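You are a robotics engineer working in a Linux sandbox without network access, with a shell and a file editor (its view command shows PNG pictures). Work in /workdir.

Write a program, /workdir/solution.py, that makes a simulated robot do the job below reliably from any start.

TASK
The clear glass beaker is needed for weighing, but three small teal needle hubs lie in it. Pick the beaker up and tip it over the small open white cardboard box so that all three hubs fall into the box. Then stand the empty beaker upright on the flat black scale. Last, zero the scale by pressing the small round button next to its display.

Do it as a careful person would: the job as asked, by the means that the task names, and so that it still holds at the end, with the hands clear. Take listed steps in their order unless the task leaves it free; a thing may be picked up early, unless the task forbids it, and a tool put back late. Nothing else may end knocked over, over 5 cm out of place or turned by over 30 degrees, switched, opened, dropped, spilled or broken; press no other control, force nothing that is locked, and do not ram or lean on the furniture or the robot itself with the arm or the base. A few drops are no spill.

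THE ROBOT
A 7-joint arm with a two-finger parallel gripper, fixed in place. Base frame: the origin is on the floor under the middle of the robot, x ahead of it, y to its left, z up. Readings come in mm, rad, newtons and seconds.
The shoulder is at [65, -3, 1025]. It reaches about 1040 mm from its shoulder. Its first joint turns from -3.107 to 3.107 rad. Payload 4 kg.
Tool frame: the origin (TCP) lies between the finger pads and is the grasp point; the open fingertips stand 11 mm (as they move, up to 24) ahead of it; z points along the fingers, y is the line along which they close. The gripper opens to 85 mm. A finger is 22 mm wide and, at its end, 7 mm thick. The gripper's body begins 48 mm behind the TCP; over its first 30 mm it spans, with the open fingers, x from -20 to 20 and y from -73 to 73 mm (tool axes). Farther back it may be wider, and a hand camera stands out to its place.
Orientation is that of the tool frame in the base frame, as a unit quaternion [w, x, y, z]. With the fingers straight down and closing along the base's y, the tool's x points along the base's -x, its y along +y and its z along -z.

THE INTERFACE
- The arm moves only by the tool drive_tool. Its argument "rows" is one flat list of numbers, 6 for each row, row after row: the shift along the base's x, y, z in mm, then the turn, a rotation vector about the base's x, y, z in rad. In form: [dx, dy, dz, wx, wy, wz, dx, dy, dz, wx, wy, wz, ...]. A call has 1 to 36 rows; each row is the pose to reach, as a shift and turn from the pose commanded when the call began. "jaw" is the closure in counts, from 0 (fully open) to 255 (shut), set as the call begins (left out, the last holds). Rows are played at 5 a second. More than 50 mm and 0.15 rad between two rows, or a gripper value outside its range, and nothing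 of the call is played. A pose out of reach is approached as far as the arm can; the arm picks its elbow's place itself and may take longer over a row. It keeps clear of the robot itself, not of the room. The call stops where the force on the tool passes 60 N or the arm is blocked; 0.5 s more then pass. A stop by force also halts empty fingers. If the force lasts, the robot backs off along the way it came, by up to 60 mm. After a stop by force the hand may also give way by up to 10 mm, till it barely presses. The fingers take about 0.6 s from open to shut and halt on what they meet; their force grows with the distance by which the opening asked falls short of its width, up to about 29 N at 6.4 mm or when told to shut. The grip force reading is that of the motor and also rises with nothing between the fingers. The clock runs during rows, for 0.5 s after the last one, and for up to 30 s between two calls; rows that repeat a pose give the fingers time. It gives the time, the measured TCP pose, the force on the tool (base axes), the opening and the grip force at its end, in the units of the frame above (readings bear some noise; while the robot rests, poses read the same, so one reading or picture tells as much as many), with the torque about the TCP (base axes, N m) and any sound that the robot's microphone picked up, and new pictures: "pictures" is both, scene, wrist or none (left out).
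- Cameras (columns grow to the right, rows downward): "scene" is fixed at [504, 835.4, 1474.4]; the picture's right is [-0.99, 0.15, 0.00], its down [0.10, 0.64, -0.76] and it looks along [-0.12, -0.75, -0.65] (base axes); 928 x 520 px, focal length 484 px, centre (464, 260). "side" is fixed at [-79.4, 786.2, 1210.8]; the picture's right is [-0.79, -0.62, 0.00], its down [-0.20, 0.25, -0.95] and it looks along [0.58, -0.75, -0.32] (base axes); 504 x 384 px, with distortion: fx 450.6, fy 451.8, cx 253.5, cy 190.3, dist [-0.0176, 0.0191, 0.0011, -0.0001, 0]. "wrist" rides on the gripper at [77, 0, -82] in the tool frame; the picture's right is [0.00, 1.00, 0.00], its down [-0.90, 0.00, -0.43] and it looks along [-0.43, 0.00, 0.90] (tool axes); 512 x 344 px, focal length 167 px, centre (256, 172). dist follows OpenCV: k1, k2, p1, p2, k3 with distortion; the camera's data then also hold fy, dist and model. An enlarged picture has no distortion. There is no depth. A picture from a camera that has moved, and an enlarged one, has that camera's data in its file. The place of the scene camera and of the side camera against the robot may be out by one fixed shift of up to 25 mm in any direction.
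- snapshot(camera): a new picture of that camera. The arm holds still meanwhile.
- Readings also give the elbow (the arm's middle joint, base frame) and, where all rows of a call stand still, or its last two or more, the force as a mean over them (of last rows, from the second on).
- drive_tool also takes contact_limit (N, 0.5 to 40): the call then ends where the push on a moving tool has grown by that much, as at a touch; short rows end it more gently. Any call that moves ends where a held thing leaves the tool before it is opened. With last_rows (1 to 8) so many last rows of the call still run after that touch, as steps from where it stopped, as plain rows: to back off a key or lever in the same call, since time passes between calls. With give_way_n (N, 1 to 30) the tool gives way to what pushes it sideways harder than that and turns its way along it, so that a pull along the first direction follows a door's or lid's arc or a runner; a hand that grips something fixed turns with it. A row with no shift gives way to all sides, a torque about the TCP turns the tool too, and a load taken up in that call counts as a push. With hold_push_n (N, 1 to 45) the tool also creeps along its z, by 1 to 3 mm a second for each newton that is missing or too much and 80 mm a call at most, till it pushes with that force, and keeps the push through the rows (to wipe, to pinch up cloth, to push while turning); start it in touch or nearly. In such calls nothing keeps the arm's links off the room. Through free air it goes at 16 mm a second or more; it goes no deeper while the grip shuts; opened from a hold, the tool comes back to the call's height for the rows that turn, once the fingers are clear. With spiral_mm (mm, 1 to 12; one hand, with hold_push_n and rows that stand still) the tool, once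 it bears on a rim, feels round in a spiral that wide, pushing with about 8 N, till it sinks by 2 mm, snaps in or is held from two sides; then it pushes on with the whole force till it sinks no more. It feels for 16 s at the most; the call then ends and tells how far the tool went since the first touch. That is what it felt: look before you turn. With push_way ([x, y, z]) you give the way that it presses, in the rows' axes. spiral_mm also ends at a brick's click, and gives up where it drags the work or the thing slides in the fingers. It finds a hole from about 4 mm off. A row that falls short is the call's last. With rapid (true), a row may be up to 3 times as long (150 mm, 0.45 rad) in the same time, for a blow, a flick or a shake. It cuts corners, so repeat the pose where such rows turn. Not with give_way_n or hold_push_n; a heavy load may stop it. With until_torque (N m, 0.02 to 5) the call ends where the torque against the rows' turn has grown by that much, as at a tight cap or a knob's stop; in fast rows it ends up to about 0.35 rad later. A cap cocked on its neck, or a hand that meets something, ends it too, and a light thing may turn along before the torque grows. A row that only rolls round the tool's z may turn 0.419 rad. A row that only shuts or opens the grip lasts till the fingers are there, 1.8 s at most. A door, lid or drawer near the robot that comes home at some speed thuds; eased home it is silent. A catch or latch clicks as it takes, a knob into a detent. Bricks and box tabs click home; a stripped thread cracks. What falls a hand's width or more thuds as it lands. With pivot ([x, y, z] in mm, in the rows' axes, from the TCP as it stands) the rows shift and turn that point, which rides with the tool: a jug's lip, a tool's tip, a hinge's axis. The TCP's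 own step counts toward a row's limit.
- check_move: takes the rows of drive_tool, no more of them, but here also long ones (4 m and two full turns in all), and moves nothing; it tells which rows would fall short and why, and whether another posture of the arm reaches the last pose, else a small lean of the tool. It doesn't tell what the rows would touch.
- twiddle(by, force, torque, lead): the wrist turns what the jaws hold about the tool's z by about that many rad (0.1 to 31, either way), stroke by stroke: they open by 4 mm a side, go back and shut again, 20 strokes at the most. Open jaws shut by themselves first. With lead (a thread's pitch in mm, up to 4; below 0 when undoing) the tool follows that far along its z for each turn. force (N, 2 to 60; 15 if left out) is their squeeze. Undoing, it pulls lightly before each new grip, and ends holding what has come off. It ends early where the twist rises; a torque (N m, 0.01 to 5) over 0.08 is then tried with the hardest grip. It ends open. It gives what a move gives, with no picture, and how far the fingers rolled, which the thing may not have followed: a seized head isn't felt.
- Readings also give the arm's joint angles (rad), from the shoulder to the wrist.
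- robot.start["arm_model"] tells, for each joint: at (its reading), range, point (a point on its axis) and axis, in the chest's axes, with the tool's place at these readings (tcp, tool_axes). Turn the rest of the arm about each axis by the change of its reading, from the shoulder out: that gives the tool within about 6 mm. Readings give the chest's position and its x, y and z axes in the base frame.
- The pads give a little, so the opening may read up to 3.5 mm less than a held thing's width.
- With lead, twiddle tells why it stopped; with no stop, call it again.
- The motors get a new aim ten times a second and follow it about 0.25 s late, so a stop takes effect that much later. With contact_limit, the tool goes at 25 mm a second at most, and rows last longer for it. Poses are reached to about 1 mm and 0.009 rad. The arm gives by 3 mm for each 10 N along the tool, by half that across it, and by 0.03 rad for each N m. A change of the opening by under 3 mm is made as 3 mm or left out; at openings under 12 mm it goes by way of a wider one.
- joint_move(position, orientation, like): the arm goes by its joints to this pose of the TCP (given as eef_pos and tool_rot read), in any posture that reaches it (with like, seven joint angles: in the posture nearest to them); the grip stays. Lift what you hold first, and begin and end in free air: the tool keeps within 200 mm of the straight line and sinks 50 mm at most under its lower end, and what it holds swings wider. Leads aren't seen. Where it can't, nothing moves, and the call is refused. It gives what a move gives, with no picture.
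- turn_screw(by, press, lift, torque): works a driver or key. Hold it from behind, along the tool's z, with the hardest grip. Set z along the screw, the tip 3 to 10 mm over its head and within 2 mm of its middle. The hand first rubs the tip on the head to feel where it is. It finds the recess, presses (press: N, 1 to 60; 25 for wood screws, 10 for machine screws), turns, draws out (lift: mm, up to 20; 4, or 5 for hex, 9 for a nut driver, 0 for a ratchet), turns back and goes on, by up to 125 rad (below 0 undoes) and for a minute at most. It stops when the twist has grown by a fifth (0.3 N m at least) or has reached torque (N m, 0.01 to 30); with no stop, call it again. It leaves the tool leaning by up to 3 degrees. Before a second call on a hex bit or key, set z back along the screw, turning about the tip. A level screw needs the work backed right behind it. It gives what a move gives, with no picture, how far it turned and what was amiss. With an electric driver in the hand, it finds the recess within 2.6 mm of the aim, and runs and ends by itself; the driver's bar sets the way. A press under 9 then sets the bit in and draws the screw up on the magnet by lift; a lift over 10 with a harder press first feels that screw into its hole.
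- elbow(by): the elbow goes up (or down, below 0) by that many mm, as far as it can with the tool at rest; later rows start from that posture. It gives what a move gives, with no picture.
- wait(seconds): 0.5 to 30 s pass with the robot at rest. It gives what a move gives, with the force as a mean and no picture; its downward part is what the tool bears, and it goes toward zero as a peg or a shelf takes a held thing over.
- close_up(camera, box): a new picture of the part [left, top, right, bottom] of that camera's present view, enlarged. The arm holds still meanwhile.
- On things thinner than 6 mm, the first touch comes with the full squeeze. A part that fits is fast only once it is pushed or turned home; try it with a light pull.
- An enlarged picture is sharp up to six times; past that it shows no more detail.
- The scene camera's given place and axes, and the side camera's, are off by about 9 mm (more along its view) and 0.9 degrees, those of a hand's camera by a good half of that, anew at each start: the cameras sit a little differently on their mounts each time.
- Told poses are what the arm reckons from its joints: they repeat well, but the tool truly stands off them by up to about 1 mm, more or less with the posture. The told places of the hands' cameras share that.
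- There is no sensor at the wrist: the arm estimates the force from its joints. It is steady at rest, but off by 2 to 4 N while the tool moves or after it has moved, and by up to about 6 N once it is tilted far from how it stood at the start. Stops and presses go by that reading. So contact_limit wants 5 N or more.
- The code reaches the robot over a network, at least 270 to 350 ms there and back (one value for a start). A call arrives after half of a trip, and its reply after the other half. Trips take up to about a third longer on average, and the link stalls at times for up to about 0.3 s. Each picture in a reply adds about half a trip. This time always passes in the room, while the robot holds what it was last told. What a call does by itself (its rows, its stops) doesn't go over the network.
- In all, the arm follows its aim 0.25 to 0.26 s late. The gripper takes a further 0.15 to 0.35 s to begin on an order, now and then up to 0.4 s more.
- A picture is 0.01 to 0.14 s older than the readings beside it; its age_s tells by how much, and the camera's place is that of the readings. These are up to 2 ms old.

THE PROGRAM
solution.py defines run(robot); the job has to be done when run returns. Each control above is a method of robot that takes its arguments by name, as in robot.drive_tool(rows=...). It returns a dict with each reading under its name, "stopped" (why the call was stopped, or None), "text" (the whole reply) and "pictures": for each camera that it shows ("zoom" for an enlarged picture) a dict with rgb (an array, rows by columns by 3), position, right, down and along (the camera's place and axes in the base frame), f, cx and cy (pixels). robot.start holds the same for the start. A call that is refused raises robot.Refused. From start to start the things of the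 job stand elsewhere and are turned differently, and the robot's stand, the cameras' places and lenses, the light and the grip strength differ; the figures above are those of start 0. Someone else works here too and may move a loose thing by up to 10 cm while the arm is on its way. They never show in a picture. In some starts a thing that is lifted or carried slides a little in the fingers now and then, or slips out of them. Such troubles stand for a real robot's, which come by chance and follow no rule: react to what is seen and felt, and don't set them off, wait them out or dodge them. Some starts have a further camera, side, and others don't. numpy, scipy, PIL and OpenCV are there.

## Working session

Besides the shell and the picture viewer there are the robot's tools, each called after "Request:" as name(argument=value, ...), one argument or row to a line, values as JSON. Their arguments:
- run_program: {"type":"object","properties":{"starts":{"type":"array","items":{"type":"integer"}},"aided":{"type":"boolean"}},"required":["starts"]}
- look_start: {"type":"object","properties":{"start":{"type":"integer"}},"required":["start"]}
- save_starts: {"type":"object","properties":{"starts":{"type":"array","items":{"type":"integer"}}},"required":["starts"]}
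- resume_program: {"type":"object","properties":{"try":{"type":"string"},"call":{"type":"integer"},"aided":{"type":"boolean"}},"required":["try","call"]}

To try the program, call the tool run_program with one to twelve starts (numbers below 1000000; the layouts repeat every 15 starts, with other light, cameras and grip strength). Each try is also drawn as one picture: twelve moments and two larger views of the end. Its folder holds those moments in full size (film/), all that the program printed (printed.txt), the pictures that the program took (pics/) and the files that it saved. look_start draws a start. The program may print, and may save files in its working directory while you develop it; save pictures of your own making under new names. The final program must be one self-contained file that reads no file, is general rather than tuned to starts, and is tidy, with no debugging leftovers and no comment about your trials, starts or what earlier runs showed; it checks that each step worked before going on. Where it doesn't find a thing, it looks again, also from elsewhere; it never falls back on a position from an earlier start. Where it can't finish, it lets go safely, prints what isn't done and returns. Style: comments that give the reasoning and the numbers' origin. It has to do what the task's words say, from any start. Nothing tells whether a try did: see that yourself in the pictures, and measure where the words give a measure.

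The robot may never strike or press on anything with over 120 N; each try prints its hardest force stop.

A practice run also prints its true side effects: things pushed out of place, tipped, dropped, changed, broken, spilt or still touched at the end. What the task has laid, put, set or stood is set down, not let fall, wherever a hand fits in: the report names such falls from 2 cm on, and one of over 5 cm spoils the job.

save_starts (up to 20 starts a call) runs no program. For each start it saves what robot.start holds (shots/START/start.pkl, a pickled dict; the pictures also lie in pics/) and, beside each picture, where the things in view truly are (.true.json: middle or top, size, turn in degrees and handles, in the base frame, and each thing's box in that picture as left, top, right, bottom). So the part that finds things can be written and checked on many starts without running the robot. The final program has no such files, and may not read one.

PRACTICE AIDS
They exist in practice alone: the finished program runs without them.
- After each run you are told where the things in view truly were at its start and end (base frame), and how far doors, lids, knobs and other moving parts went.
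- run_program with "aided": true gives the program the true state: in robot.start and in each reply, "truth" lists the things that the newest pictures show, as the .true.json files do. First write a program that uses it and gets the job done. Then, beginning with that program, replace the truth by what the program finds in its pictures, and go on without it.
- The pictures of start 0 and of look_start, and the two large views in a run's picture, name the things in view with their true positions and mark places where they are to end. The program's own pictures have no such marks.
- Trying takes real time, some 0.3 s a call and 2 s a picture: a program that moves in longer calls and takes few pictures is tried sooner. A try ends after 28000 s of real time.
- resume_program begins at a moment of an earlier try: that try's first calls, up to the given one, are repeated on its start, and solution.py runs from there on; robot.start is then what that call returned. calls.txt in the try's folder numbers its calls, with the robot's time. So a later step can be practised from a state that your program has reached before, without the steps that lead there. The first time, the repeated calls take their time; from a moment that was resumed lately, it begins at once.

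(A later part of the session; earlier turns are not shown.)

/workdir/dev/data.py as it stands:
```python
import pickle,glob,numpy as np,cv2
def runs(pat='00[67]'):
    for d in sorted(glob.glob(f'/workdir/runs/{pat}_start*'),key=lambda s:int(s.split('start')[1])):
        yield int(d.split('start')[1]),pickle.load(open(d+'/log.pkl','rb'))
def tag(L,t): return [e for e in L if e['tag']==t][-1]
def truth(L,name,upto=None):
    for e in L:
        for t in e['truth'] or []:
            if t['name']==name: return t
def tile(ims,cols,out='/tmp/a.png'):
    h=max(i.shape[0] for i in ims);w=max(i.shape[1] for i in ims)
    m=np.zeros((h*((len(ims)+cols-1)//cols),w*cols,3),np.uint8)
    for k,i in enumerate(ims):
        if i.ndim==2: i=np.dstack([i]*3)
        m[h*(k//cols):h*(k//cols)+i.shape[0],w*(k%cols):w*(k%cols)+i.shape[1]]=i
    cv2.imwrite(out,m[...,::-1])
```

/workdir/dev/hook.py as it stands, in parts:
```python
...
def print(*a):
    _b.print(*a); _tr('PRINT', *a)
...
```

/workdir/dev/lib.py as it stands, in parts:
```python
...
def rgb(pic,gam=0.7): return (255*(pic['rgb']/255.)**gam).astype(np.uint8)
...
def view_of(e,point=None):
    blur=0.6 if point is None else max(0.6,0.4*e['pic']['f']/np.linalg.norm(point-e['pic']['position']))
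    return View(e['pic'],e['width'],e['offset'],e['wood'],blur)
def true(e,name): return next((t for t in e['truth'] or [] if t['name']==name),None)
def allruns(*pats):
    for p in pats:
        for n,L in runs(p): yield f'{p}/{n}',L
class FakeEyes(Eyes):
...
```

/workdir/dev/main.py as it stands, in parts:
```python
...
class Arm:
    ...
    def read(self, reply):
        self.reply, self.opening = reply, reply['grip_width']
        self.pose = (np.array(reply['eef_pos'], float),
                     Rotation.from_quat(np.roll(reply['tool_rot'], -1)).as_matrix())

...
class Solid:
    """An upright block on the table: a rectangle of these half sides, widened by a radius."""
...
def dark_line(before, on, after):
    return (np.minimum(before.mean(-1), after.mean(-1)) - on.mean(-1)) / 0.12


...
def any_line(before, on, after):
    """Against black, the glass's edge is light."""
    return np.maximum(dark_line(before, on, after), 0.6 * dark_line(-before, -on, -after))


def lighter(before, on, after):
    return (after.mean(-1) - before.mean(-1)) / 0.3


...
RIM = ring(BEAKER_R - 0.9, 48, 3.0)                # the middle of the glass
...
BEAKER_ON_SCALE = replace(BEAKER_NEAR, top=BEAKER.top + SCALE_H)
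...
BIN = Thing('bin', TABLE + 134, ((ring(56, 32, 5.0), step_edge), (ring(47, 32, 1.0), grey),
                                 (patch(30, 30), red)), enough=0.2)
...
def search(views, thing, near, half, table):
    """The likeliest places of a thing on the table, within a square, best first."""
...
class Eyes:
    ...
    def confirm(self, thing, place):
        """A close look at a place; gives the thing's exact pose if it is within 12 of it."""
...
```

```bash
cd /workdir; sed -n '760,$p' dev/main.py; cat dev/hook.py
```

```text
        # A slide goes some 5 to 20 down and tilts the beaker by up to 8; more than that is searched.
        shifts = np.mgrid[-8:8.1:1.0, 0:1, -30:6.1:1.5].reshape(3, -1).T
        tries = []
        for tilt in np.arange(-16, 16.1, 2):
            axes = Hold(hold.rim, hold.lean + tilt).frame[1]
            rims = hold.rim + shifts @ axes.T
            # Of two fits that are about as good, the one nearer to the last hold wins.
            scores = support(view, RIM_BAND, rims, axes, lighter)
            scores -= 0.002 * (abs(tilt) + np.linalg.norm(shifts, axis=1))
            tries.append((scores.max(), (*rims[scores.argmax()], hold.lean + tilt)))

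        def pose_of(_, numbers):
            return compose(view.tool, Hold(numbers[:3], numbers[3]).frame)
        *rim, lean = refine([view], RIM_BAND, lighter, pose_of, max(tries)[1], np.array([5, 2, 5, 8]))
        seen = Hold(np.array(rim), lean)
        return seen if support(view, RIM_BAND, *seen.frame, lighter)[0] > 0.45 else None

    def teal_in_beaker(self, hold):
        """How many square mm of the held beaker's floor, or just round it, look teal."""
        floor, axes = hold.foot(self.arm.pose), compose(self.arm.pose, hold.frame)[1]
        disc = level_grid(4 * UP, BEAKER_R + 8, 1.0)
        teal = is_teal(self.close_up(floor, BEAKER_R + 15, axes).sample(floor + disc @ axes.T))
        return (teal & (np.linalg.norm(disc, axis=-1) < BEAKER_R + 8)).sum()

    def wood_under_beaker(self, hold):
        """Whether wood shows through the far half of the floor; the walls mirror it in any case."""
        floor, axes = hold.foot(self.arm.pose), compose(self.arm.pose, hold.frame)[1]
        points = level_grid(np.array([10.0, 0.0, 0.0]), 14, 2.0) @ axes.T + floor
        return np.nanmedian(warmth(self.close_up(floor, BEAKER_R + 15, axes).sample(points))) > -0.15

    def teal_at_box(self, box):
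        """How many square mm look teal in the box, and on the table round it."""
        view = self.close_up(box.place - BOX_H * UP, 130)
        area = level_grid(np.append(box.place[:2], TABLE + 3), 130, 1.0)
        teal = is_teal(view.sample(area))
        # What is seen through the box's mouth lies in it.
        mouth = view.position + (area - view.position) * (view.position[2] - BOX.top) / (view.position[2] - area[..., 2:])
        inside = box_solid(box).distance(mouth) < 2
        return (teal & inside).sum(), (teal & ~inside).sum()

    def display_is_zero(self, scale):
        """Whether the first figure on the display is a 0; None if it can't be read."""
        view = self.close_up(scale.point(DISPLAY_AT), 40)
        cell = 0.25
        x, y = np.meshgrid(np.arange(-27, 27, cell), np.arange(10.5, -10.5, -cell))
        points = scale.place + (DISPLAY_AT + np.dstack([x, y, 0 * x])) @ turn('z', scale.yaw).T
        if not view.shows(points).all():
            return None
        # Strokes are 2 wide, so what is darker than its surroundings within 4 is ink, in glare too.
        ink = cv2.morphologyEx(view.sample(points).mean(-1), cv2.MORPH_BLACKHAT, np.ones((17, 17)))
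        if np.percentile(ink, 97) < 0.15:
            return None
        mask = np.uint8(ink > np.percentile(ink, 97) / 2)
        contours, links = cv2.findContours(mask, cv2.RETR_CCOMP, cv2.CHAIN_APPROX_SIMPLE)
        boxes = [cv2.boundingRect(contour) for contour in contours]
        figures = [k for k, box in enumerate(boxes) if links[0, k, 3] < 0 and box[3] * cell > 8]
        if not figures:
            return None
        # The hole of a 0 is nearly as tall as the figure; those of 6, 8 and 9 are under half.
        first = min(figures, key=lambda k: boxes[k][0])
        return any(links[0, k, 3] == first and box[3] > 0.6 * boxes[first][3] for k, box in enumerate(boxes))


# ------------------------------------------------------------------------------------- the job

def box_solid(box):
    return Solid(box.place, BOX.top, half=(BOX_L / 2, BOX_W / 2), yaw=box.yaw)


class Job:
    def __init__(self, robot):
        self.arm = Arm(robot)
        self.eyes = Eyes(self.arm)
        self.beaker = self.box = self.scale = None   # where each was last seen standing
        self.tall = {}                               # solids round the bottle and the bin
        self.hold = None                             # set while the beaker is in the hand
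        self.first_seen = None                       # the hold as it looked right after gripping
        self.emptied = self.placed = self.zeroed = False

    def solids(self, with_box=True):
        scale = Solid(self.scale.place, SCALE.top, half=(SCALE_W / 2, SCALE_L / 2), yaw=self.scale.yaw)
        return sum(self.tall.values(), ROBOT_BODY) + [scale] + [box_solid(self.box)] * with_box

    def beaker_foot(self):
        return self.beaker.place - BEAKER_H * UP

    def beaker_on_pan(self):
        """Standing at the scale's height, and within 35 of the pan's middle, wholly on it."""
        return self.beaker.place[2] > BEAKER.top and apart(self.beaker.place, self.scale.point(PAN_AT)) < 35

    # Finding things

    def inspect(self, thing, near, tries=2):
        """Look down on a place for a thing, if need be from another side."""
        for pose in list(look_poses(np.append(near[:2], thing.top)))[:tries]:
            self.arm.travel(pose, FROM_ABOVE)
            seen = self.eyes.find(thing, near)
            if seen:
                return seen
        return None

    def locate(self, thing, views):
        for guess in search(views, thing, WORK_MIDDLE, WORK_HALF, self.eyes.table):
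            seen = self.inspect(thing, guess.place)
            if seen:
                return seen
        return None

    def look_round(self, stations):
        self.arm.jaw(0)
        views = self.eyes.survey(stations)
        for thing, shape in TALL_THINGS:
            # An obstacle that isn't there does less harm than one that is missed: a guess will do.
            for guess in search(views, thing, WORK_MIDDLE, WORK_HALF, self.eyes.table)[:1]:
                place = (self.inspect(thing, guess.place) or guess).place
                self.tall[thing.name] = [Solid(place, TABLE + height, radius) for height, radius in shape]
        self.scale = self.locate(SCALE, views)
        self.box = self.locate(BOX, views)
        self.beaker = self.locate(BEAKER, views)
        if self.emptied and self.scale and not self.beaker:
            self.beaker = self.inspect(BEAKER_ON_SCALE, self.scale.place)
        for thing, seen in ((SCALE, self.scale), (BOX, self.box), (BEAKER, self.beaker)):
            if not seen:
                raise Setback(f'the {thing.name} was not found standing on the table')

    # Handling the beaker

    def check_beaker(self, within):
        """Look at the standing beaker again, and make sure that it is still where it was."""
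        last = self.beaker.place
        seen = self.eyes.find(replace(BEAKER_NEAR, top=last[2]), last)
        if not seen or apart(seen.place, last) > within:
            raise Setback('the beaker is no longer where it stood')
        self.beaker = seen

    def reach_for_beaker(self):
        """Bring the open fingers round the beaker, looking anew at each stage of the way."""
        heading = plan_side_approach(self.beaker_foot(), FIRST_HOLD, self.solids())

        def grip():
            return FIRST_HOLD.upright(self.beaker_foot(), heading)
        back = backed_off(grip())
        self.arm.travel(raised(back, HIGH - back[0][2]), FROM_SIDE)
        # Up to 15 is corrected on the way; in the end the open fingers leave 7 on either side.
        self.arm.move(raised(back, 75))
        self.check_beaker(15)
        self.arm.move(backed_off(grip()))
        self.check_beaker(15)
        self.arm.move(backed_off(grip()), grip(), step=10)
        self.check_beaker(5)

    def pick_up(self):
        self.reach_for_beaker()
        self.arm.jaw(255)
        if not self.arm.holds_beaker():
            raise Setback('the fingers did not close on the beaker')
        self.hold = FIRST_HOLD
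        self.first_seen = self.eyes.held_rim(FIRST_HOLD) or FIRST_HOLD
        self.arm.move(raised(self.arm.aim, 20), step=8)
        self.check_hold()
        self.need_reserve(27)                        # while the table is this near, a new grip is cheap

    def check_hold(self):
        """Make sure that the beaker is still held, and follow any slide in the fingers."""
        if not self.arm.holds_beaker():
            raise Setback('the beaker has slipped out of the fingers')
        # The spout and the flared lip skew the fit a little, so only its changes count.
        rim_error, lean_error = self.first_seen.rim - FIRST_HOLD.rim, self.first_seen.lean - GRIP_LEAN
        seen = self.eyes.held_rim(Hold(self.hold.rim + rim_error, self.hold.lean + lean_error))
        if seen:
            hold = Hold(seen.rim - rim_error, seen.lean - lean_error)
            if np.linalg.norm(hold.rim - self.hold.rim) > 2 or abs(hold.lean - self.hold.lean) > 2.5:
                self.hold = hold

    def need_reserve(self, height=15):
        """The rim has to stand this high above the middle of the pads, which are 22 wide."""
        if self.hold.rim @ self.hold.axis < height or abs(self.hold.lean - GRIP_LEAN) > 20:
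            raise Setback('the beaker has slid too far in the fingers')

    def carry(self, goal):
        self.arm.move(*carry_path(self.hold, self.arm.aim, goal, self.solids()))
        self.check_hold()

    def bring_over(self, foot):
        """Carry the beaker to 45 above a place, upright however it has slid on the way."""
        self.carry(self.hold.upright(foot + 45 * UP, plan_side_approach(foot, self.hold, self.solids())))
        self.arm.move(self.hold.upright(foot + 45 * UP, self.arm.heading))

    def set_down(self, height):
        """Lower the beaker till it bears on what is under it, let go and draw the hand back."""
        for _ in range(6):
            above = self.hold.foot(self.arm.aim)[2]
            # 6 N is just over the force reading's error. The move ends 12 under the table's top.
            self.arm.follow(raised(self.arm.aim, TABLE - 12 - above), step=2.5, contact_limit=6)
            reached = self.hold.foot(self.arm.pose)[2]
            # A touch at another height than expected has to come twice to be believed.
            if abs(reached - height) < 4 or above - reached < 2 or not self.arm.holds_beaker():
                break
        self.arm.jaw(0)
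        self.hold = None
        self.arm.move(backed_off(self.arm.aim), step=15)

    def let_go(self):
        """Free the hand and lift it clear. A held beaker goes back to where it was taken from."""
        at_home = self.beaker and self.arm.bend == FROM_SIDE and apart(self.arm.aim[0], self.beaker.place) < 25
        if self.hold and self.arm.holds_beaker():
            if not at_home:
                try:
                    # With the TCP 130 above the box, the beaker clears it at any roll.
                    self.arm.rise_to(BOX.top + 130)
                    self.arm.move((self.arm.aim[0], tool_axes(self.arm.heading, self.hold.lean)))
                    self.bring_over(self.beaker_foot())
                except Setback as why:
                    print(f'The beaker is set down where it is: {why}.')
            self.set_down(self.beaker_foot()[2])
        else:
            self.hold = None
            self.arm.jaw(0)
            if at_home:
                self.arm.follow(backed_off(self.arm.aim), step=15)
        self.arm.rise_to(HIGH)

    # The steps of the task

    def box_stays(self):
        """Look at the box again; tells whether it is still near enough for the planned pour."""
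        last, seen = self.box, self.eyes.find(BOX, self.box.place)
        self.box = seen or last
        return bool(seen) and apart(seen.place, last.place) < 15

    def tip_over_box(self):
        """One pour; it is left out if the box is not found under the beaker as planned."""
        self.need_reserve()
        plan = plan_pour(self.hold, box_solid(self.box), self.solids(with_box=False),
                         self.arm.heading)
        aiming = [raised(pose, AIM_RISE) for pose in pour_path(self.hold, box_solid(self.box), *plan)[:AIM_STEP + 1]]
        self.carry(aiming[0])
        self.arm.move(*aiming)
        self.check_hold()
        if self.box_stays():
            before = self.eyes.teal_in_beaker(self.hold)
            path = pour_path(self.hold, box_solid(self.box), *plan)[AIM_STEP:]
            self.arm.move(path[0])
            # From this close only a part of the box shows: enough to see that it is still there.
            if self.eyes.confirm(replace(BOX, enough=0.55), self.box.place):
                # Slowly (14 a second), so that the hubs drop from the lip and are not flung.
                self.arm.move(*path, swing=0.05)
                self.arm.read(self.arm.robot.wait(seconds=1.0))
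                self.arm.move(*path[::-1])
                self.arm.move(aiming[-1])
                self.check_hold()
                # One hub left would be a third of the teal seen before.
                self.emptied = self.eyes.teal_in_beaker(self.hold) < max(0.12 * before, 15)
        self.arm.move(*aiming[::-1])

    def empty_beaker(self):
        for _ in range(3):
            self.tip_over_box()
            if self.emptied:
                return
        raise Setback('the beaker could not be emptied over the box')

    def stand_on_scale(self):
        self.check_hold()
        self.need_reserve()
        pan = self.scale.point(PAN_AT)
        self.bring_over(pan)
        if self.eyes.wood_under_beaker(self.hold):
            raise Setback('the scale is not under the beaker')
        self.set_down(pan[2])
        seen = self.eyes.find(BEAKER_ON_SCALE, pan) or self.inspect(BEAKER_ON_SCALE, pan, tries=4)
        if not seen:
            raise Setback('the beaker is not seen upright on the scale')
        self.beaker = seen

    def check_box(self):
        self.box = self.inspect(BOX, self.box.place) or self.box
        inside, outside = self.eyes.teal_at_box(self.box)
        # A hub covers about 70 square mm; three cover over 100 even if they lie across each other.
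        if inside < 100 or outside > 40:
            print('Not done: not all three hubs are seen in the box.')

    def read_scale(self):
        """Find the scale anew; tells whether it shows zero, or None if glare hides the figures."""
        display, found = self.scale.point(DISPLAY_AT), False
        for pose in look_poses(display):
            self.arm.travel(pose, FROM_ABOVE)
            seen = self.eyes.find(SCALE, self.scale.place)
            if seen:
                self.scale, found = seen, True
                zero = self.eyes.display_is_zero(seen)
                if zero is not None:
                    return zero
        if not found:
            raise Setback('the scale is no longer seen where it stood')
        return None

    def zero_scale(self):
        self.arm.jaw(255)
        self.read_scale()
        self.placed = self.beaker_on_pan()
        if not self.placed:
            raise Setback('the beaker does not stand on the middle of the pan')
        # A key takes 3 to 40 N: begin gently, and press harder only if it has not worked.
        for force in (6, 15, 30, 40):
            button = self.scale.point(BUTTON_AT)
            beaker = Solid(self.beaker.place, self.beaker.place[2], BEAKER_R + 5)
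            touch = button + SHUT_TIP * UP, plan_press(button, sum(self.tall.values(), [beaker]))
            high = raised(touch, HIGH - touch[0][2])
            self.arm.travel(high, FROM_ABOVE)
            self.arm.move(raised(touch, 8))
            # The key goes 2 deep, and the arm gives by 3 for each 10 N.
            self.arm.follow(raised(touch, -6 - 0.3 * force), step=1.5, contact_limit=force)
            clicked = 'click' in self.arm.reply['text']
            self.arm.move(high)
            zero = self.read_scale()
            if zero or (zero is None and clicked):
                self.zeroed = True
                return
        raise Setback('the scale does not show zero')

    def do(self, stations):
        """Do whatever is left of the task, beginning with a look at the whole table."""
        self.look_round(stations)
        if not self.beaker_on_pan():
            self.pick_up()
            if not self.emptied:
                self.empty_beaker()
            self.stand_on_scale()
        self.check_box()
        self.zero_scale()


def run(robot):
    job = Job(robot)
    for attempt in range(6):
        try:
            job.do(SURVEYS[attempt % 2])
            print('The beaker is empty and stands on the scale, and the scale is zeroed.')
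            return
        except (Setback, robot.Refused) as why:
            print(f'Setback: {why}.')
        try:
            job.let_go()
        except (Setback, robot.Refused) as why:
            print(f'While letting go: {why}.')
    steps = (('emptying the beaker', job.emptied), ('standing it on the scale', job.placed),
             ('zeroing the scale', job.zeroed))
    print('Not done:', ', '.join(name for name, done in steps if not done) + '.')


# ======================= development hook (not part of the final program)
import builtins as _b, pickle as _pk, sys as _sys, time as _t
np.set_printoptions(suppress=True, precision=1, linewidth=200)
_LOG = []; _T = {}
def _tr(*a):
    with open('trace.txt', 'a') as f: _b.print(*a, file=f)
def print(*a):
    _b.print(*a); _tr('PRINT', *a)
def _who():
    f = _sys._getframe(2); names = []
    while f:
        if not f.f_code.co_name.startswith(('_', '<')) and f.f_code.co_name not in ('run', 'do', 'picture', 'close_up', 'follow', 'move'): names.append(f.f_code.co_name)
        if f.f_code.co_name == 'run': break
        f = f.f_back
    return '/'.join(names[::-1])
_NAMES = dict(beaker='lab beaker', box='needle box', scale='kitchen scale', bottle='alcohol bottle', bin='sharps bin')
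class _Spy:
    def __init__(s, r): s._r = r; s.start = r.start; s.Refused = r.Refused; s.n = 0
    def __getattr__(s, k):
        def _call(**kw):
            r = getattr(s._r, k)(**kw); s.n += 1
            for t in r.get('truth') or []: _T[t['name']] = t
            if k == 'close_up':
                a = _JOB[0].arm; e = _JOB[0].eyes
                _LOG.append(dict(tag=_who(), pic=r['pictures']['zoom'], truth=r.get('truth'), pose=a.pose, width=a.opening, offset=e.offset, wood=e.wood, table=e.table and vars(e.table), n=s.n, hold=_JOB[0].hold and vars(_JOB[0].hold)))
            else:
                snd = [l for l in r['text'].split('\n') if 'click' in l or 'thud' in l]
                _tr(f'  {s.n} {k} {_who()}', np.round(r['eef_pos']), r['wrist_force'], r['grip_width'], r['time'], (r['stopped'] or '')[:90], snd or '')
            return r
        return _call
def _wrap(cls, name, show):
    f = getattr(cls, name)
    def _g(*a, **k):
        r = f(*a, **k); _tr(f'{name} [{len(_LOG) - 1}]', show(r, *a)); return r
    setattr(cls, name, _g)
def _err(thing, place):
    t = _T.get(_NAMES[thing.name]); return f"err {place[:2] - t['centre'][:2]}" if t else ''
_search = search
def search(views, thing, near, half, table):
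    r = _search(views, thing, near, half, table)
    _tr(f'    search {thing.name} {half}', [(np.round(s.place[:2]).tolist(), round(float(s.score), 2)) for s in r]); return r
_wrap(Eyes, 'confirm', lambda r, e, thing, place: f'{thing.name} ' + (f'{r.place} yaw {r.yaw:.1f} score {r.score:.2f} {_err(thing, r.place)}' if r else f'NONE at {place}'))
def _held(r, e, hold):
    if r is None: return 'NONE'
    t = _T.get('lab beaker'); p, R = e.arm.pose
    return f'{r.rim} lean {r.lean:.1f}' + (f" true centre in tool {R.T @ (t['centre'] - p)} tilt {t['tilt']}" if t else '')
_wrap(Eyes, 'held_rim', _held)
for _n in ('wood_under_beaker', 'teal_in_beaker', 'teal_at_box', 'display_is_zero'): _wrap(Eyes, _n, lambda r, *a: r)
_wrap(Eyes, 'survey', lambda r, e, st: f'offset {e.offset} wood {e.wood}')
_EXTRA = True
_check_box = Job.check_box
def _cb(s):
    if _EXTRA:
        for pose in look_poses(s.beaker.place):
            s.arm.travel(pose, FROM_ABOVE); _tr('EXTRA'); s.eyes.confirm(BEAKER_ON_SCALE, s.beaker.place)
    _check_box(s)
Job.check_box = _cb
_JOB = []; _init = Job.__init__
def _init2(s, robot): _JOB[:] = [s]; _init(s, robot)
Job.__init__ = _init2
_run = run
def run(robot):
    _LOG.clear(); _T.clear(); t = _t.process_time()
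    try: _run(_Spy(robot))
    finally:
        _pk.dump(_LOG, open('log.pkl', 'wb')); _tr('cpu', _t.process_time() - t, 'pictures', len(_LOG))
```

```bash
cd /workdir; cat dev/summ.sh; cat dev/lib.py; cat dev/ed.py; for d in runs/010_*; do echo $d; grep -E "bin|bottle" $d/trace.txt | cut -c1-200; done
```

```text
#!/bin/bash
# one compact block per run: prints, lowest scores, teal numbers
for d in $(ls -d /workdir/runs/$1_start* | sort -t t -k3 -n); do
python3 - "$d" <<'P'
import sys,re
d=sys.argv[1]; t=open(d+'/trace.txt').read()
sc={}
for m in re.finditer(r'^confirm \[\d+\] (\w+) (NONE|.*score (\S+))',t,re.M): sc.setdefault(m[1],[]).append('X' if m[2]=='NONE' else m[3][1:] if m[3][0]=='0' else '1')
held=[(float(m[1]),float(m[2])) if m[1] else None for m in re.finditer(r'^held_rim \[\d+\] (?:\[ *(\S+) .*?lean (\S+)|NONE)',t,re.M)]
print(d.split('/')[-1],' '.join(k[:3]+':'+','.join(v) for k,v in sc.items()))
print('   hold',' '.join('None' if h is None else f'{h[0]:.0f}/{h[1]:.0f}' for h in held),'teal',re.findall(r'teal_in_beaker \S+ (\d+)',t),re.findall(r'int64\((\d+)\)',t),'disp',re.findall(r'display_is_zero \S+ (\w+)',t),'clicks',t.count('click'),'thud' if 'thud' in t else '')
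for l in re.findall(r'^PRINT (.*)',t,re.M):
    if not l.startswith('The beaker is empty'): print('   !',l[:150])
P
done
import sys; sys.path.insert(0,'/workdir/dev')
from data import *
import time
from main import *
np.set_printoptions(suppress=True,precision=2,linewidth=200)
def rgb(pic,gam=0.7): return (255*(pic['rgb']/255.)**gam).astype(np.uint8)
def dots(im,view,pts,col=(255,0,0)):
    for u in view.pixels(pts).reshape(-1,2): cv2.circle(im,tuple(int(v) for v in np.clip(np.round(u),-999,9999)),1,col,-1)
    return im
def view_of(e,point=None):
    blur=0.6 if point is None else max(0.6,0.4*e['pic']['f']/np.linalg.norm(point-e['pic']['position']))
    return View(e['pic'],e['width'],e['offset'],e['wood'],blur)
def true(e,name): return next((t for t in e['truth'] or [] if t['name']==name),None)
def allruns(*pats):
    for p in pats:
        for n,L in runs(p): yield f'{p}/{n}',L
class FakeEyes(Eyes):
    def __init__(s,e):
        s.e=e; s.arm=type('A',(),dict(pose=e['pose'],opening=e['width'])); s.offset=e['offset']; s.wood=e['wood']; s.table=Solid(**e['table'])
    def close_up(s,point,radius,axes=None): s.v=view_of(s.e,point); return s.v
class Ed:
    def __init__(s,p='/workdir/dev/main.py'): s.p=p; s.t=open(p).read()
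    def rep(s,a,b,n=1):
        assert s.t.count(a)==n,(a,s.t.count(a)); s.t=s.t.replace(a,b)
    def span(s,a,b,new):
        i=s.t.index(a); j=s.t.index(b,i); s.t=s.t[:i]+new+s.t[j:]
    def save(s): open(s.p,'w').write(s.t)
runs/010_start21
    search bin 420.0 [([701.0, 345.0], 0.53)]
    search bin 12 [([707.0, 339.0], 0.08)]
confirm [6] bin NONE at [701. 345. 884.]
    search bin 120.0 [([701.0, 345.0], 0.24)]
    search bin 12 [([707.0, 342.0], 0.07)]
confirm [8] bin NONE at [701. 345. 884.]
    search bin 12 [([698.0, 342.0], 0.66)]
confirm [9] bin [698.  340.2 884. ] yaw -0.0 score 0.66 err [-2.   0.2]
    search bottle 420.0 [([551.0, 306.0], 0.79), ([548.0, 288.0], 0.22)]
    search bottle 12 [([554.0, 300.0], 0.91), ([542.0, 312.0], 0.19)]
confirm [10] bottle [551.5 300.3 896. ] yaw 0.0 score 0.91 err [1.5 0.3]
runs/010_start22
    search bin 420.0 [([695.0, 237.0], 0.59)]
    search bin 12 [([704.0, 237.0], 0.1)]
confirm [6] bin NONE at [695. 237. 884.]
    search bin 120.0 [([701.0, 240.0], 0.29)]
    search bin 12 [([704.0, 237.0], 0.1)]
confirm [8] bin NONE at [701. 240. 884.]
    search bin 12 [([701.0, 240.0], 0.57)]
confirm [9] bin [700.8 236.3 884. ] yaw -0.0 score 0.57 err [ 0.8 -3.7]
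    search bottle 420.0 [([548.0, 198.0], 0.87), ([548.0, 180.0], 0.16)]
    search bottle 12 [([551.0, 198.0], 0.89), ([539.0, 210.0], 0.17)]
confirm [10] bottle [548.8 198.2 896. ] yaw 0.1 score 0.89 err [-1.2 -1.8]
runs/010_start23
    search bin 420.0 [([647.0, 291.0], 0.6)]
    search bin 12 [([656.0, 291.0], 0.08)]
confirm [6] bin NONE at [647. 291. 884.]
    search bin 120.0 [([647.0, 294.0], 0.32)]
    search bin 12 [([656.0, 291.0], 0.08)]
confirm [8] bin NONE at [647. 294. 884.]
    search bin 12 [([650.0, 288.0], 0.55)]
confirm [9] bin [649.1 288.4 884. ] yaw -0.0 score 0.55 err [-0.9 -1.6]
    search bottle 420.0 [([500.0, 252.0], 0.94), ([500.0, 234.0], 0.14), ([500.0, 270.0], 0.11)]
    search bottle 12 [([500.0, 249.0], 0.82), ([488.0, 261.0], 0.12)]
confirm [10] bottle [499.8 249.5 896. ] yaw -0.0 score 0.82 err [-0.2 -0.5]
runs/010_start25
    search bin 420.0 [([701.0, 339.0], 0.48)]
    search bin 12 [([707.0, 342.0], 0.08)]
confirm [6] bin NONE at [701. 339. 884.]
    search bin 120.0 [([701.0, 339.0], 0.25)]
    search bin 12 [([707.0, 342.0], 0.07)]
confirm [8] bin NONE at [701. 339. 884.]
    search bin 12 [([701.0, 336.0], 0.63)]
confirm [9] bin [698.9 337.8 884. ] yaw 0.1 score 0.63 err [-1.1 -2.2]
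    search bottle 420.0 [([551.0, 303.0], 0.92), ([551.0, 285.0], 0.17), ([536.0, 294.0], 0.1)]
    search bottle 12 [([554.0, 300.0], 0.89), ([542.0, 312.0], 0.15), ([539.0, 291.0], 0.12)]
confirm [10] bottle [552.  300.1 896. ] yaw 0.1 score 0.89 err [2.  0.1]
runs/010_start4
    search bin 420.0 [([647.0, 291.0], 0.55)]
    search bin 12 [([656.0, 291.0], 0.14)]
confirm [6] bin NONE at [647. 291. 884.]
    search bin 120.0 [([650.0, 291.0], 0.32)]
    search bin 12 [([656.0, 288.0], 0.15)]
confirm [8] bin NONE at [650. 291. 884.]
    search bin 12 [([650.0, 291.0], 0.56)]
confirm [9] bin [650.6 287.9 884. ] yaw 0.0 score 0.56 err [ 0.6 -2.1]
    search bottle 420.0 [([500.0, 252.0], 0.92), ([500.0, 234.0], 0.27), ([488.0, 264.0], 0.11)]
    search bottle 12 [([500.0, 252.0], 0.88), ([488.0, 264.0], 0.11)]
confirm [10] bottle [500.  250.5 896. ] yaw 0.0 score 0.88 err [-0.   0.5]
runs/010_start9
    search bin 420.0 [([650.0, 288.0], 0.51)]
    search bin 12 [([659.0, 291.0], 0.07)]
confirm [6] bin NONE at [650. 288. 884.]
    search bin 120.0 [([650.0, 291.0], 0.23)]
    search bin 12 [([659.0, 291.0], 0.07)]
confirm [8] bin NONE at [650. 291. 884.]
    search bin 12 [([653.0, 291.0], 0.51)]
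confirm [9] bin [652.3 289.5 884. ] yaw -0.0 score 0.51 err [ 2.3 -0.5]
    search bottle 420.0 [([500.0, 249.0], 0.88), ([512.0, 237.0], 0.14)]
    search bottle 12 [([503.0, 249.0], 0.8), ([491.0, 261.0], 0.15)]
confirm [10] bottle [500.4 249.6 896. ] yaw 1.0 score 0.80 err [ 0.4 -0.4]
```

```bash
cd /workdir; cat runs/010_start22/trace.txt | cut -c1-190
```

```text
  1 drive_tool look_round/jaw [ 438.  239. 1154.] [-0.2, -0.1, -0.1] 85.3 1.9  
  2 joint_move look_round/survey/travel/joint_move [ 400.  330. 1060.] [-1.2, 2.4, 1.8] 85.3 10.0  
  5 joint_move look_round/survey/travel/joint_move [ 400.    0. 1060.] [-0.5, 0.7, 2.5] 85.3 13.8  
  8 joint_move look_round/survey/travel/joint_move [ 560. -160. 1050.] [-2.5, 1.6, 2.4] 85.3 21.5  
survey [5] offset [ 1.6 -3.5  1. ] wood [5.3 5.1 4.8]
    search bin 420.0 [([695.0, 237.0], 0.59)]
  11 joint_move look_round/inspect/travel/joint_move [ 620.  209. 1030.] [-0.7, -0.1, 2.2] 85.3 33.0  
    search bin 12 [([704.0, 237.0], 0.1)]
confirm [6] bin NONE at [695. 237. 884.]
    search bin 120.0 [([701.0, 240.0], 0.29)]
    search bin 12 [([704.0, 237.0], 0.1)]
confirm [8] bin NONE at [701. 240. 884.]
  15 joint_move look_round/inspect/travel/joint_move [ 696.  112. 1030.] [0.2, 1.9, 1.9] 85.3 40.0  
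    search bin 12 [([701.0, 240.0], 0.57)]
confirm [9] bin [700.8 236.3 884. ] yaw -0.0 score 0.57 err [ 0.8 -3.7]
    search bottle 420.0 [([548.0, 198.0], 0.87), ([548.0, 180.0], 0.16)]
  17 joint_move look_round/inspect/travel/joint_move [ 474.  168. 1030.] [-1.8, 1.1, 4.1] 85.3 46.9  
    search bottle 12 [([551.0, 198.0], 0.89), ([539.0, 210.0], 0.17)]
confirm [10] bottle [548.8 198.2 896. ] yaw 0.1 score 0.89 err [-1.2 -1.8]
    search scale 420.0 [([464.0, 354.0], 0.8), ([920.0, 93.0], 0.13)]
  19 joint_move look_round/locate/inspect/travel/joint_move [ 396.  295. 1030.] [0.6, 1.2, 2.0] 85.3 55.4  
    search scale 12 [([464.0, 357.0], 0.96)]
confirm [11] scale [463.4 356.9 768. ] yaw 0.2 score 0.96 err [-1.6 -3.1]
    search box 420.0 [([662.0, -66.0], 0.92), ([482.0, 300.0], 0.47), ([533.0, 225.0], 0.46), ([428.0, 345.0], 0.38)]
  21 joint_move look_round/locate/inspect/travel/joint_move [ 576.  -56. 1030.] [-0.8, 2.7, 0.4] 85.3 62.3  
    search box 12 [([662.0, -66.0], 1.0)]
confirm [12] box [662.4 -65.4 808. ] yaw 162.3 score 1.00 err [-2.6 -2.4]
    search beaker 420.0 [([482.0, -144.0], 0.49), ([773.0, 48.0], 0.13), ([467.0, -210.0], 0.11)]
  23 joint_move look_round/locate/inspect/travel/joint_move [ 402. -118. 1030.] [1.7, 1.0, 2.1] 85.3 72.2  
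    search beaker 12 [([480.0, -144.0], 0.74)]
confirm [13] beaker [ 480.7 -143.8  845. ] yaw 12.3 score 0.74 err [-4.3  0.2]
  25 joint_move pick_up/reach_for_beaker/travel/joint_move [ 730. -120. 1030.] [-1.0, 2.1, 1.3] 85.3 78.6  
  26 drive_tool pick_up/reach_for_beaker/travel [ 452.  -70. 1030.] [1.9, 2.4, 1.5] 85.3 83.2  
  27 drive_tool pick_up/reach_for_beaker [452. -71. 925.] [2.0, 0.4, 0.6] 85.3 84.9  
    search beaker 12 [([481.0, -142.0], 0.88)]
confirm [14] beaker [ 481.1 -142.4  845. ] yaw -7.6 score 0.88 err [-3.9  1.6]
  29 drive_tool pick_up/reach_for_beaker [453. -70. 849.] [-0.9, 1.4, 2.5] 85.3 86.9  
    search beaker 12 [([481.0, -142.0], 0.84)]
confirm [15] beaker [ 481.6 -141.9  845. ] yaw -5.8 score 0.84 err [-3.4  2.1]
  31 drive_tool pick_up/reach_for_beaker [ 480. -139.  809.] [0.7, 0.1, 2.0] 85.3 90.2  
    search beaker 12 [([483.0, -143.0], 0.67)]
confirm [16] beaker [ 482.8 -143.5  845. ] yaw -9.6 score 0.67 err [-2.2  0.5]
  33 drive_tool pick_up/jaw [ 480. -139.  810.] [0.1, -0.3, 1.1] 69.3 93.2  
held_rim [17] [33.8 -0.2 -3.9] lean 68.5 true centre in tool [-8.3 -1.4 10.8] tilt 0
  35 drive_tool pick_up [ 480. -139.  830.] [0.6, 0.6, -0.2] 69.3 95.1  
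held_rim [18] [33.8 -0.2 -3.9] lean 68.5 true centre in tool [-9.3 -0.9 10.9] tilt 0
  37 drive_tool empty_beaker/tip_over_box/carry [623. -93. 949.] [-0.1, 2.3, 0.5] 69.3 101.4  
held_rim [19] [33.7 -0.3 -3.8] lean 68.3 true centre in tool [-8.7 -1.6 10.5] tilt 0
  39 drive_tool empty_beaker/tip_over_box [ 619. -109.  935.] [-0.1, 1.0, 1.3] 69.3 105.2  
held_rim [20] [33.5 -0.2 -3.7] lean 68.0 true centre in tool [-8.7 -1.1 11.1] tilt 51
    search box 12 [([662.0, -65.0], 0.95)]
confirm [21] box [662.2 -65.7 808. ] yaw 161.0 score 0.95 err [-2.8 -2.7]
teal_in_beaker [22] 108
  43 drive_tool empty_beaker/tip_over_box [ 618. -110.  866.] [0.4, 2.2, 1.3] 68.0 108.2  
    search box 12 [([665.0, -63.0], 0.91)]
confirm [23] box [663.3 -67.  808. ] yaw 163.7 score 0.91 err [-1.7 -4. ]
  45 drive_tool empty_beaker/tip_over_box [658. -84. 870.] [2.1, 1.8, 0.9] 68.0 116.8  
  46 drive_tool empty_beaker/tip_over_box [660. -80. 870.] [-0.2, 0.9, 0.9] 68.0 118.2  
  47 wait empty_beaker/tip_over_box [660. -80. 870.] [-0.1, 0.9, 0.9] 68.0 120.0  
  48 drive_tool empty_beaker/tip_over_box [ 618. -110.  866.] [-0.5, 0.5, 2.1] 68.0 124.8  
  49 drive_tool empty_beaker/tip_over_box [ 619. -110.  936.] [-1.0, 1.2, 0.6] 68.0 126.3  
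held_rim [24] [33.1 -0.2 -4.1] lean 67.6 true centre in tool [-9.9 -1.9 10.5] tilt 51
teal_in_beaker [25] 0
  52 drive_tool empty_beaker/tip_over_box [623. -92. 948.] [1.6, 0.5, 1.2] 68.0 130.8  
held_rim [26] [33.4 -0.3 -4.2] lean 68.1 true centre in tool [-9.2 -2.  10.4] tilt 0
  54 drive_tool stand_on_scale/bring_over/carry [460. 374. 872.] [-1.0, 0.5, 0.4] 68.0 138.0  
held_rim [27] [21.2 -0.1 -8.8] lean 66.9 true centre in tool [-18.5  -1.4   9.6] tilt 8
  56 drive_tool stand_on_scale/bring_over [467. 375. 883.] [-0.4, 1.5, 0.4] 68.0 139.7  
wood_under_beaker [28] False
  58 drive_tool stand_on_scale/set_down [468. 376. 841.] [-1.3, 0.5, 1.3] 68.0 144.8 stopped in row 20: the force on the tool changed by as much as was asked; the commanded po 
  59 drive_tool stand_on_scale/set_down/jaw [468. 376. 841.] [-1.1, 0.7, 1.4] 85.3 147.2  
  60 drive_tool stand_on_scale/set_down [393. 365. 881.] [-1.0, -0.3, 3.6] 85.3 149.3  
    search beaker 12 [([469.0, 375.0], 0.69)]
confirm [29] beaker [469.  375.5 863. ] yaw -6.3 score 0.69 err [-3.  -2.5]
  62 drive_tool travel/rise_to [ 393.  365. 1030.] [-1.3, 1.6, 1.3] 85.3 151.6  
  63 drive_tool travel [ 519.  502. 1030.] [-3.9, 0.7, 1.4] 85.3 154.9  
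  64 joint_move travel/joint_move [ 409.  320. 1030.] [-0.3, 0.2, 1.6] 85.3 160.8  
EXTRA
    search beaker 12 [([475.0, 372.0], 0.34)]
confirm [30] beaker NONE at [469.  375.5 863. ]
  66 joint_move travel/joint_move [ 519.  253. 1030.] [-1.6, 0.4, -0.5] 85.3 167.4  
EXTRA
    search beaker 12 [([473.0, 374.0], 0.46)]
confirm [31] beaker NONE at [469.  375.5 863. ]
  68 joint_move travel/joint_move [ 352.  436. 1030.] [1.7, -0.5, 1.5] 85.3 179.2  
EXTRA
    search beaker 12 [([467.0, 380.0], 0.37)]
confirm [32] beaker NONE at [469.  375.5 863. ]
  70 joint_move travel/joint_move [ 323.  241. 1030.] [-3.8, 1.9, 0.5] 85.3 185.9  
EXTRA
    search beaker 12 [([467.0, 374.0], 0.58)]
confirm [33] beaker [468.3 372.3 863. ] yaw -10.8 score 0.58 err [-3.7 -5.7]
  72 joint_move check_box/inspect/travel/joint_move [ 576.  -57. 1030.] [-0.3, 2.1, 2.1] 85.3 189.9  
    search box 12 [([662.0, -66.0], 1.0)]
confirm [34] box [662.9 -65.1 808. ] yaw 162.3 score 1.00 err [-2.1 -2.1]
teal_at_box [35] (np.int64(260), np.int64(0))
  75 drive_tool zero_scale/jaw [ 576.  -56. 1030.] [-0.1, 2.2, 2.0] 0.0 193.8  
  76 joint_move zero_scale/read_scale/travel/joint_move [ 389.  221. 1030.] [0.7, 0.8, 1.3] 0.0 196.5  
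    search scale 12 [([463.0, 357.0], 0.82)]
confirm [36] scale [463.  356.7 768. ] yaw 0.1 score 0.82 err [-2.  -3.3]
display_is_zero [37] False
  79 joint_move zero_scale/travel/joint_move [ 518.  271. 1030.] [1.6, 0.9, 0.1] 0.0 200.7  
  80 drive_tool zero_scale [518. 271. 802.] [-1.3, 0.1, 0.2] 0.0 203.1  
  81 drive_tool zero_scale [518. 271. 793.] [-1.4, 0.7, 3.0] 0.0 206.2 stopped in row 11: the force on the tool changed by as much as was asked; the commanded po ['heard: click']
  82 drive_tool zero_scale [ 518.  270. 1030.] [-0.4, -1.2, 1.6] 0.0 208.6  
  83 joint_move zero_scale/read_scale/travel/joint_move [ 389.  221. 1030.] [0.8, 1.7, 0.3] 0.0 211.5  
    search scale 12 [([463.0, 357.0], 0.84)]
confirm [38] scale [463.  356.6 768. ] yaw 0.1 score 0.84 err [-2.  -3.4]
display_is_zero [39] True
PRINT The beaker is empty and stands on the scale, and the scale is zeroed.
cpu 27.190793144 pictures 40
```

```bash
cd /workdir; cat > /tmp/t1.py <<'E'
exec(open('dev/lib.py').read())
ims=[]
for n,L in list(runs('010'))[:3]:
    ex=[e for e in L if e['tag']=='confirm']
    print(n,len(ex))
    for e in ex: ims.append(cv2.resize(rgb(e['pic']),(400,269)))
tile(ims,4)
E
python3 /tmp/t1.py
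```

```text
4 4
9 4
21 4
```

View /tmp/a.png

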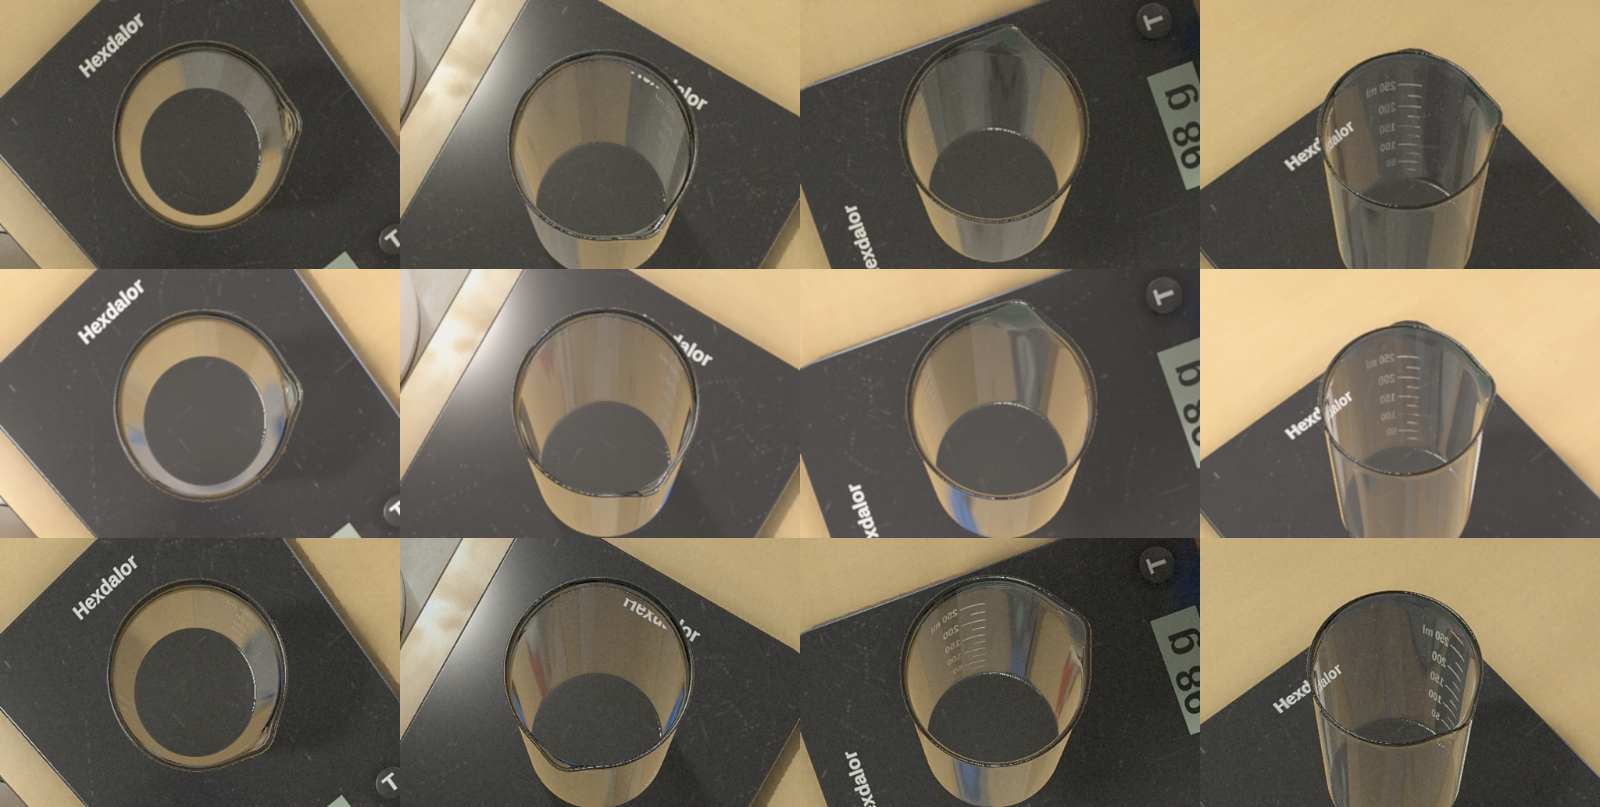

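```bash
cd /workdir; cat > /tmp/t2.py <<'E'
exec(open('dev/lib.py').read())
def rim_on_black(before,on,after):
    return np.maximum(any_line(before,on,after), (before.mean(-1)-np.maximum(on.mean(-1),after.mean(-1)))/0.3)
def rim2(before,on,after):
    return np.maximum(dark_line(before,on,after), lighter(on,on,before))
for nm,test in (('any',any_line),('rob',rim_on_black),('rim2',rim2)):
    th=replace(BEAKER_ON_SCALE,parts=((RIM,test),),enough=0.01)
    print(nm)
    for n,L in allruns('010','009'):
        out=[]
        tb=[true(e,'lab beaker') for e in L if true(e,'lab beaker')][-1]
        place=np.append(tb['centre'][:2],th.top)
        for e in L:
            if e['tag']=='confirm' or e['tag'].startswith('stand_on_scale/find'):
                s=FakeEyes(e).confirm(th,place); out.append(f"{s.score:.2f}({np.linalg.norm(s.place-place):.0f})" if s else 'X')
        e=[e for e in L if e['tag'].startswith('look_round/locate')][0]
        r=search([view_of(e,place)],th,place,100,Solid(**e['table']))
        print(' ',n,out,'empty scale',round(float(r[0].score),2))
E
python3 /tmp/t2.py
cat > /tmp/t3.py <<'E'
exec(open('dev/lib.py').read())
for n,L in allruns('010'):
    tb=[true(e,'sharps bin') for e in L if true(e,'sharps bin')][0]
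    e=L[6]; place=np.append(tb['centre'][:2],BIN.top)
    s=FakeEyes(e).confirm(replace(BIN,parts=BIN.parts[:2]),place+[4,3,0]); print(n,s.score,s.place-place)
E
python3 /tmp/t3.py
```

```text
any
  010/4 ['0.68(4)', '0.38(5)', '0.51(1)', '0.28(1)', '0.40(3)'] empty scale 0.25
  010/9 ['0.76(2)', '0.31(2)', '0.54(3)', '0.28(5)', '0.44(2)'] empty scale 0.17
  010/21 ['0.90(2)', '0.38(5)', '0.53(1)', '0.31(5)', '0.55(4)'] empty scale 0.29
  010/22 ['0.72(4)', '0.33(2)', '0.52(3)', '0.37(5)', '0.56(7)'] empty scale 0.2
  010/23 ['0.78(2)', '0.32(0)', '0.48(3)', '0.38(3)', '0.55(3)'] empty scale 0.23
  010/25 ['0.77(1)', '0.32(3)', '0.48(2)', '0.32(1)', '0.51(3)'] empty scale 0.19
  009/1 ['0.82(3)'] empty scale 0.19
  009/4 ['0.67(4)'] empty scale 0.25
  009/9 ['0.63(2)'] empty scale 0.18
  009/11 ['0.62(1)'] empty scale 0.21
  009/15 ['0.81(1)'] empty scale 0.23
  009/20 ['0.73(1)'] empty scale 0.21
rob
  010/4 ['0.76(4)', '0.56(3)', '0.74(1)', '0.44(4)', '0.62(3)'] empty scale 0.39
  010/9 ['0.80(3)', '0.54(2)', '0.80(2)', '0.45(5)', '0.63(2)'] empty scale 0.35
  010/21 ['0.92(2)', '0.64(3)', '0.86(1)', '0.48(3)', '0.70(3)'] empty scale 0.47
  010/22 ['0.82(4)', '0.53(4)', '0.76(4)', '0.51(5)', '0.73(7)'] empty scale 0.36
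  010/23 ['0.82(2)', '0.53(3)', '0.76(3)', '0.56(2)', '0.76(3)'] empty scale 0.37
  010/25 ['0.80(1)', '0.54(3)', '0.78(4)', '0.56(2)', '0.70(3)'] empty scale 0.37
  009/1 ['0.87(2)'] empty scale 0.33
  009/4 ['0.72(4)'] empty scale 0.39
  009/9 ['0.66(2)'] empty scale 0.35
  009/11 ['0.66(3)'] empty scale 0.37
  009/15 ['0.86(1)'] empty scale 0.39
  009/20 ['0.79(1)'] empty scale 0.36
rim2
  010/4 ['0.75(4)', '0.53(3)', '0.61(1)', '0.41(4)', '0.63(3)'] empty scale 0.34
  010/9 ['0.73(2)', '0.51(2)', '0.75(3)', '0.39(5)', '0.60(2)'] empty scale 0.34
  010/21 ['0.87(2)', '0.50(3)', '0.79(1)', '0.42(3)', '0.65(3)'] empty scale 0.38
  010/22 ['0.82(4)', '0.49(5)', '0.69(5)', '0.36(5)', '0.71(7)'] empty scale 0.34
  010/23 ['0.78(2)', '0.49(3)', '0.69(3)', '0.40(2)', '0.66(3)'] empty scale 0.37
  010/25 ['0.78(2)', '0.46(3)', '0.73(4)', '0.43(2)', '0.65(3)'] empty scale 0.34
  009/1 ['0.77(2)'] empty scale 0.32
  009/4 ['0.72(4)'] empty scale 0.35
  009/9 ['0.64(2)'] empty scale 0.35
  009/11 ['0.66(3)'] empty scale 0.34
  009/15 ['0.81(1)'] empty scale 0.35
  009/20 ['0.77(1)'] empty scale 0.34
010/4 0.7912263 [0.33 0.5  0.  ]
010/9 0.80478346 [ 0.82 -0.91  0.  ]
010/21 0.7833277 [1.15 1.67 0.  ]
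010/22 0.81902397 [-1.77 -1.53  0.  ]
010/23 0.8063624 [-0.92  1.09  0.  ]
010/25 0.7892272 [ 2.01 -0.57  0.  ]
```

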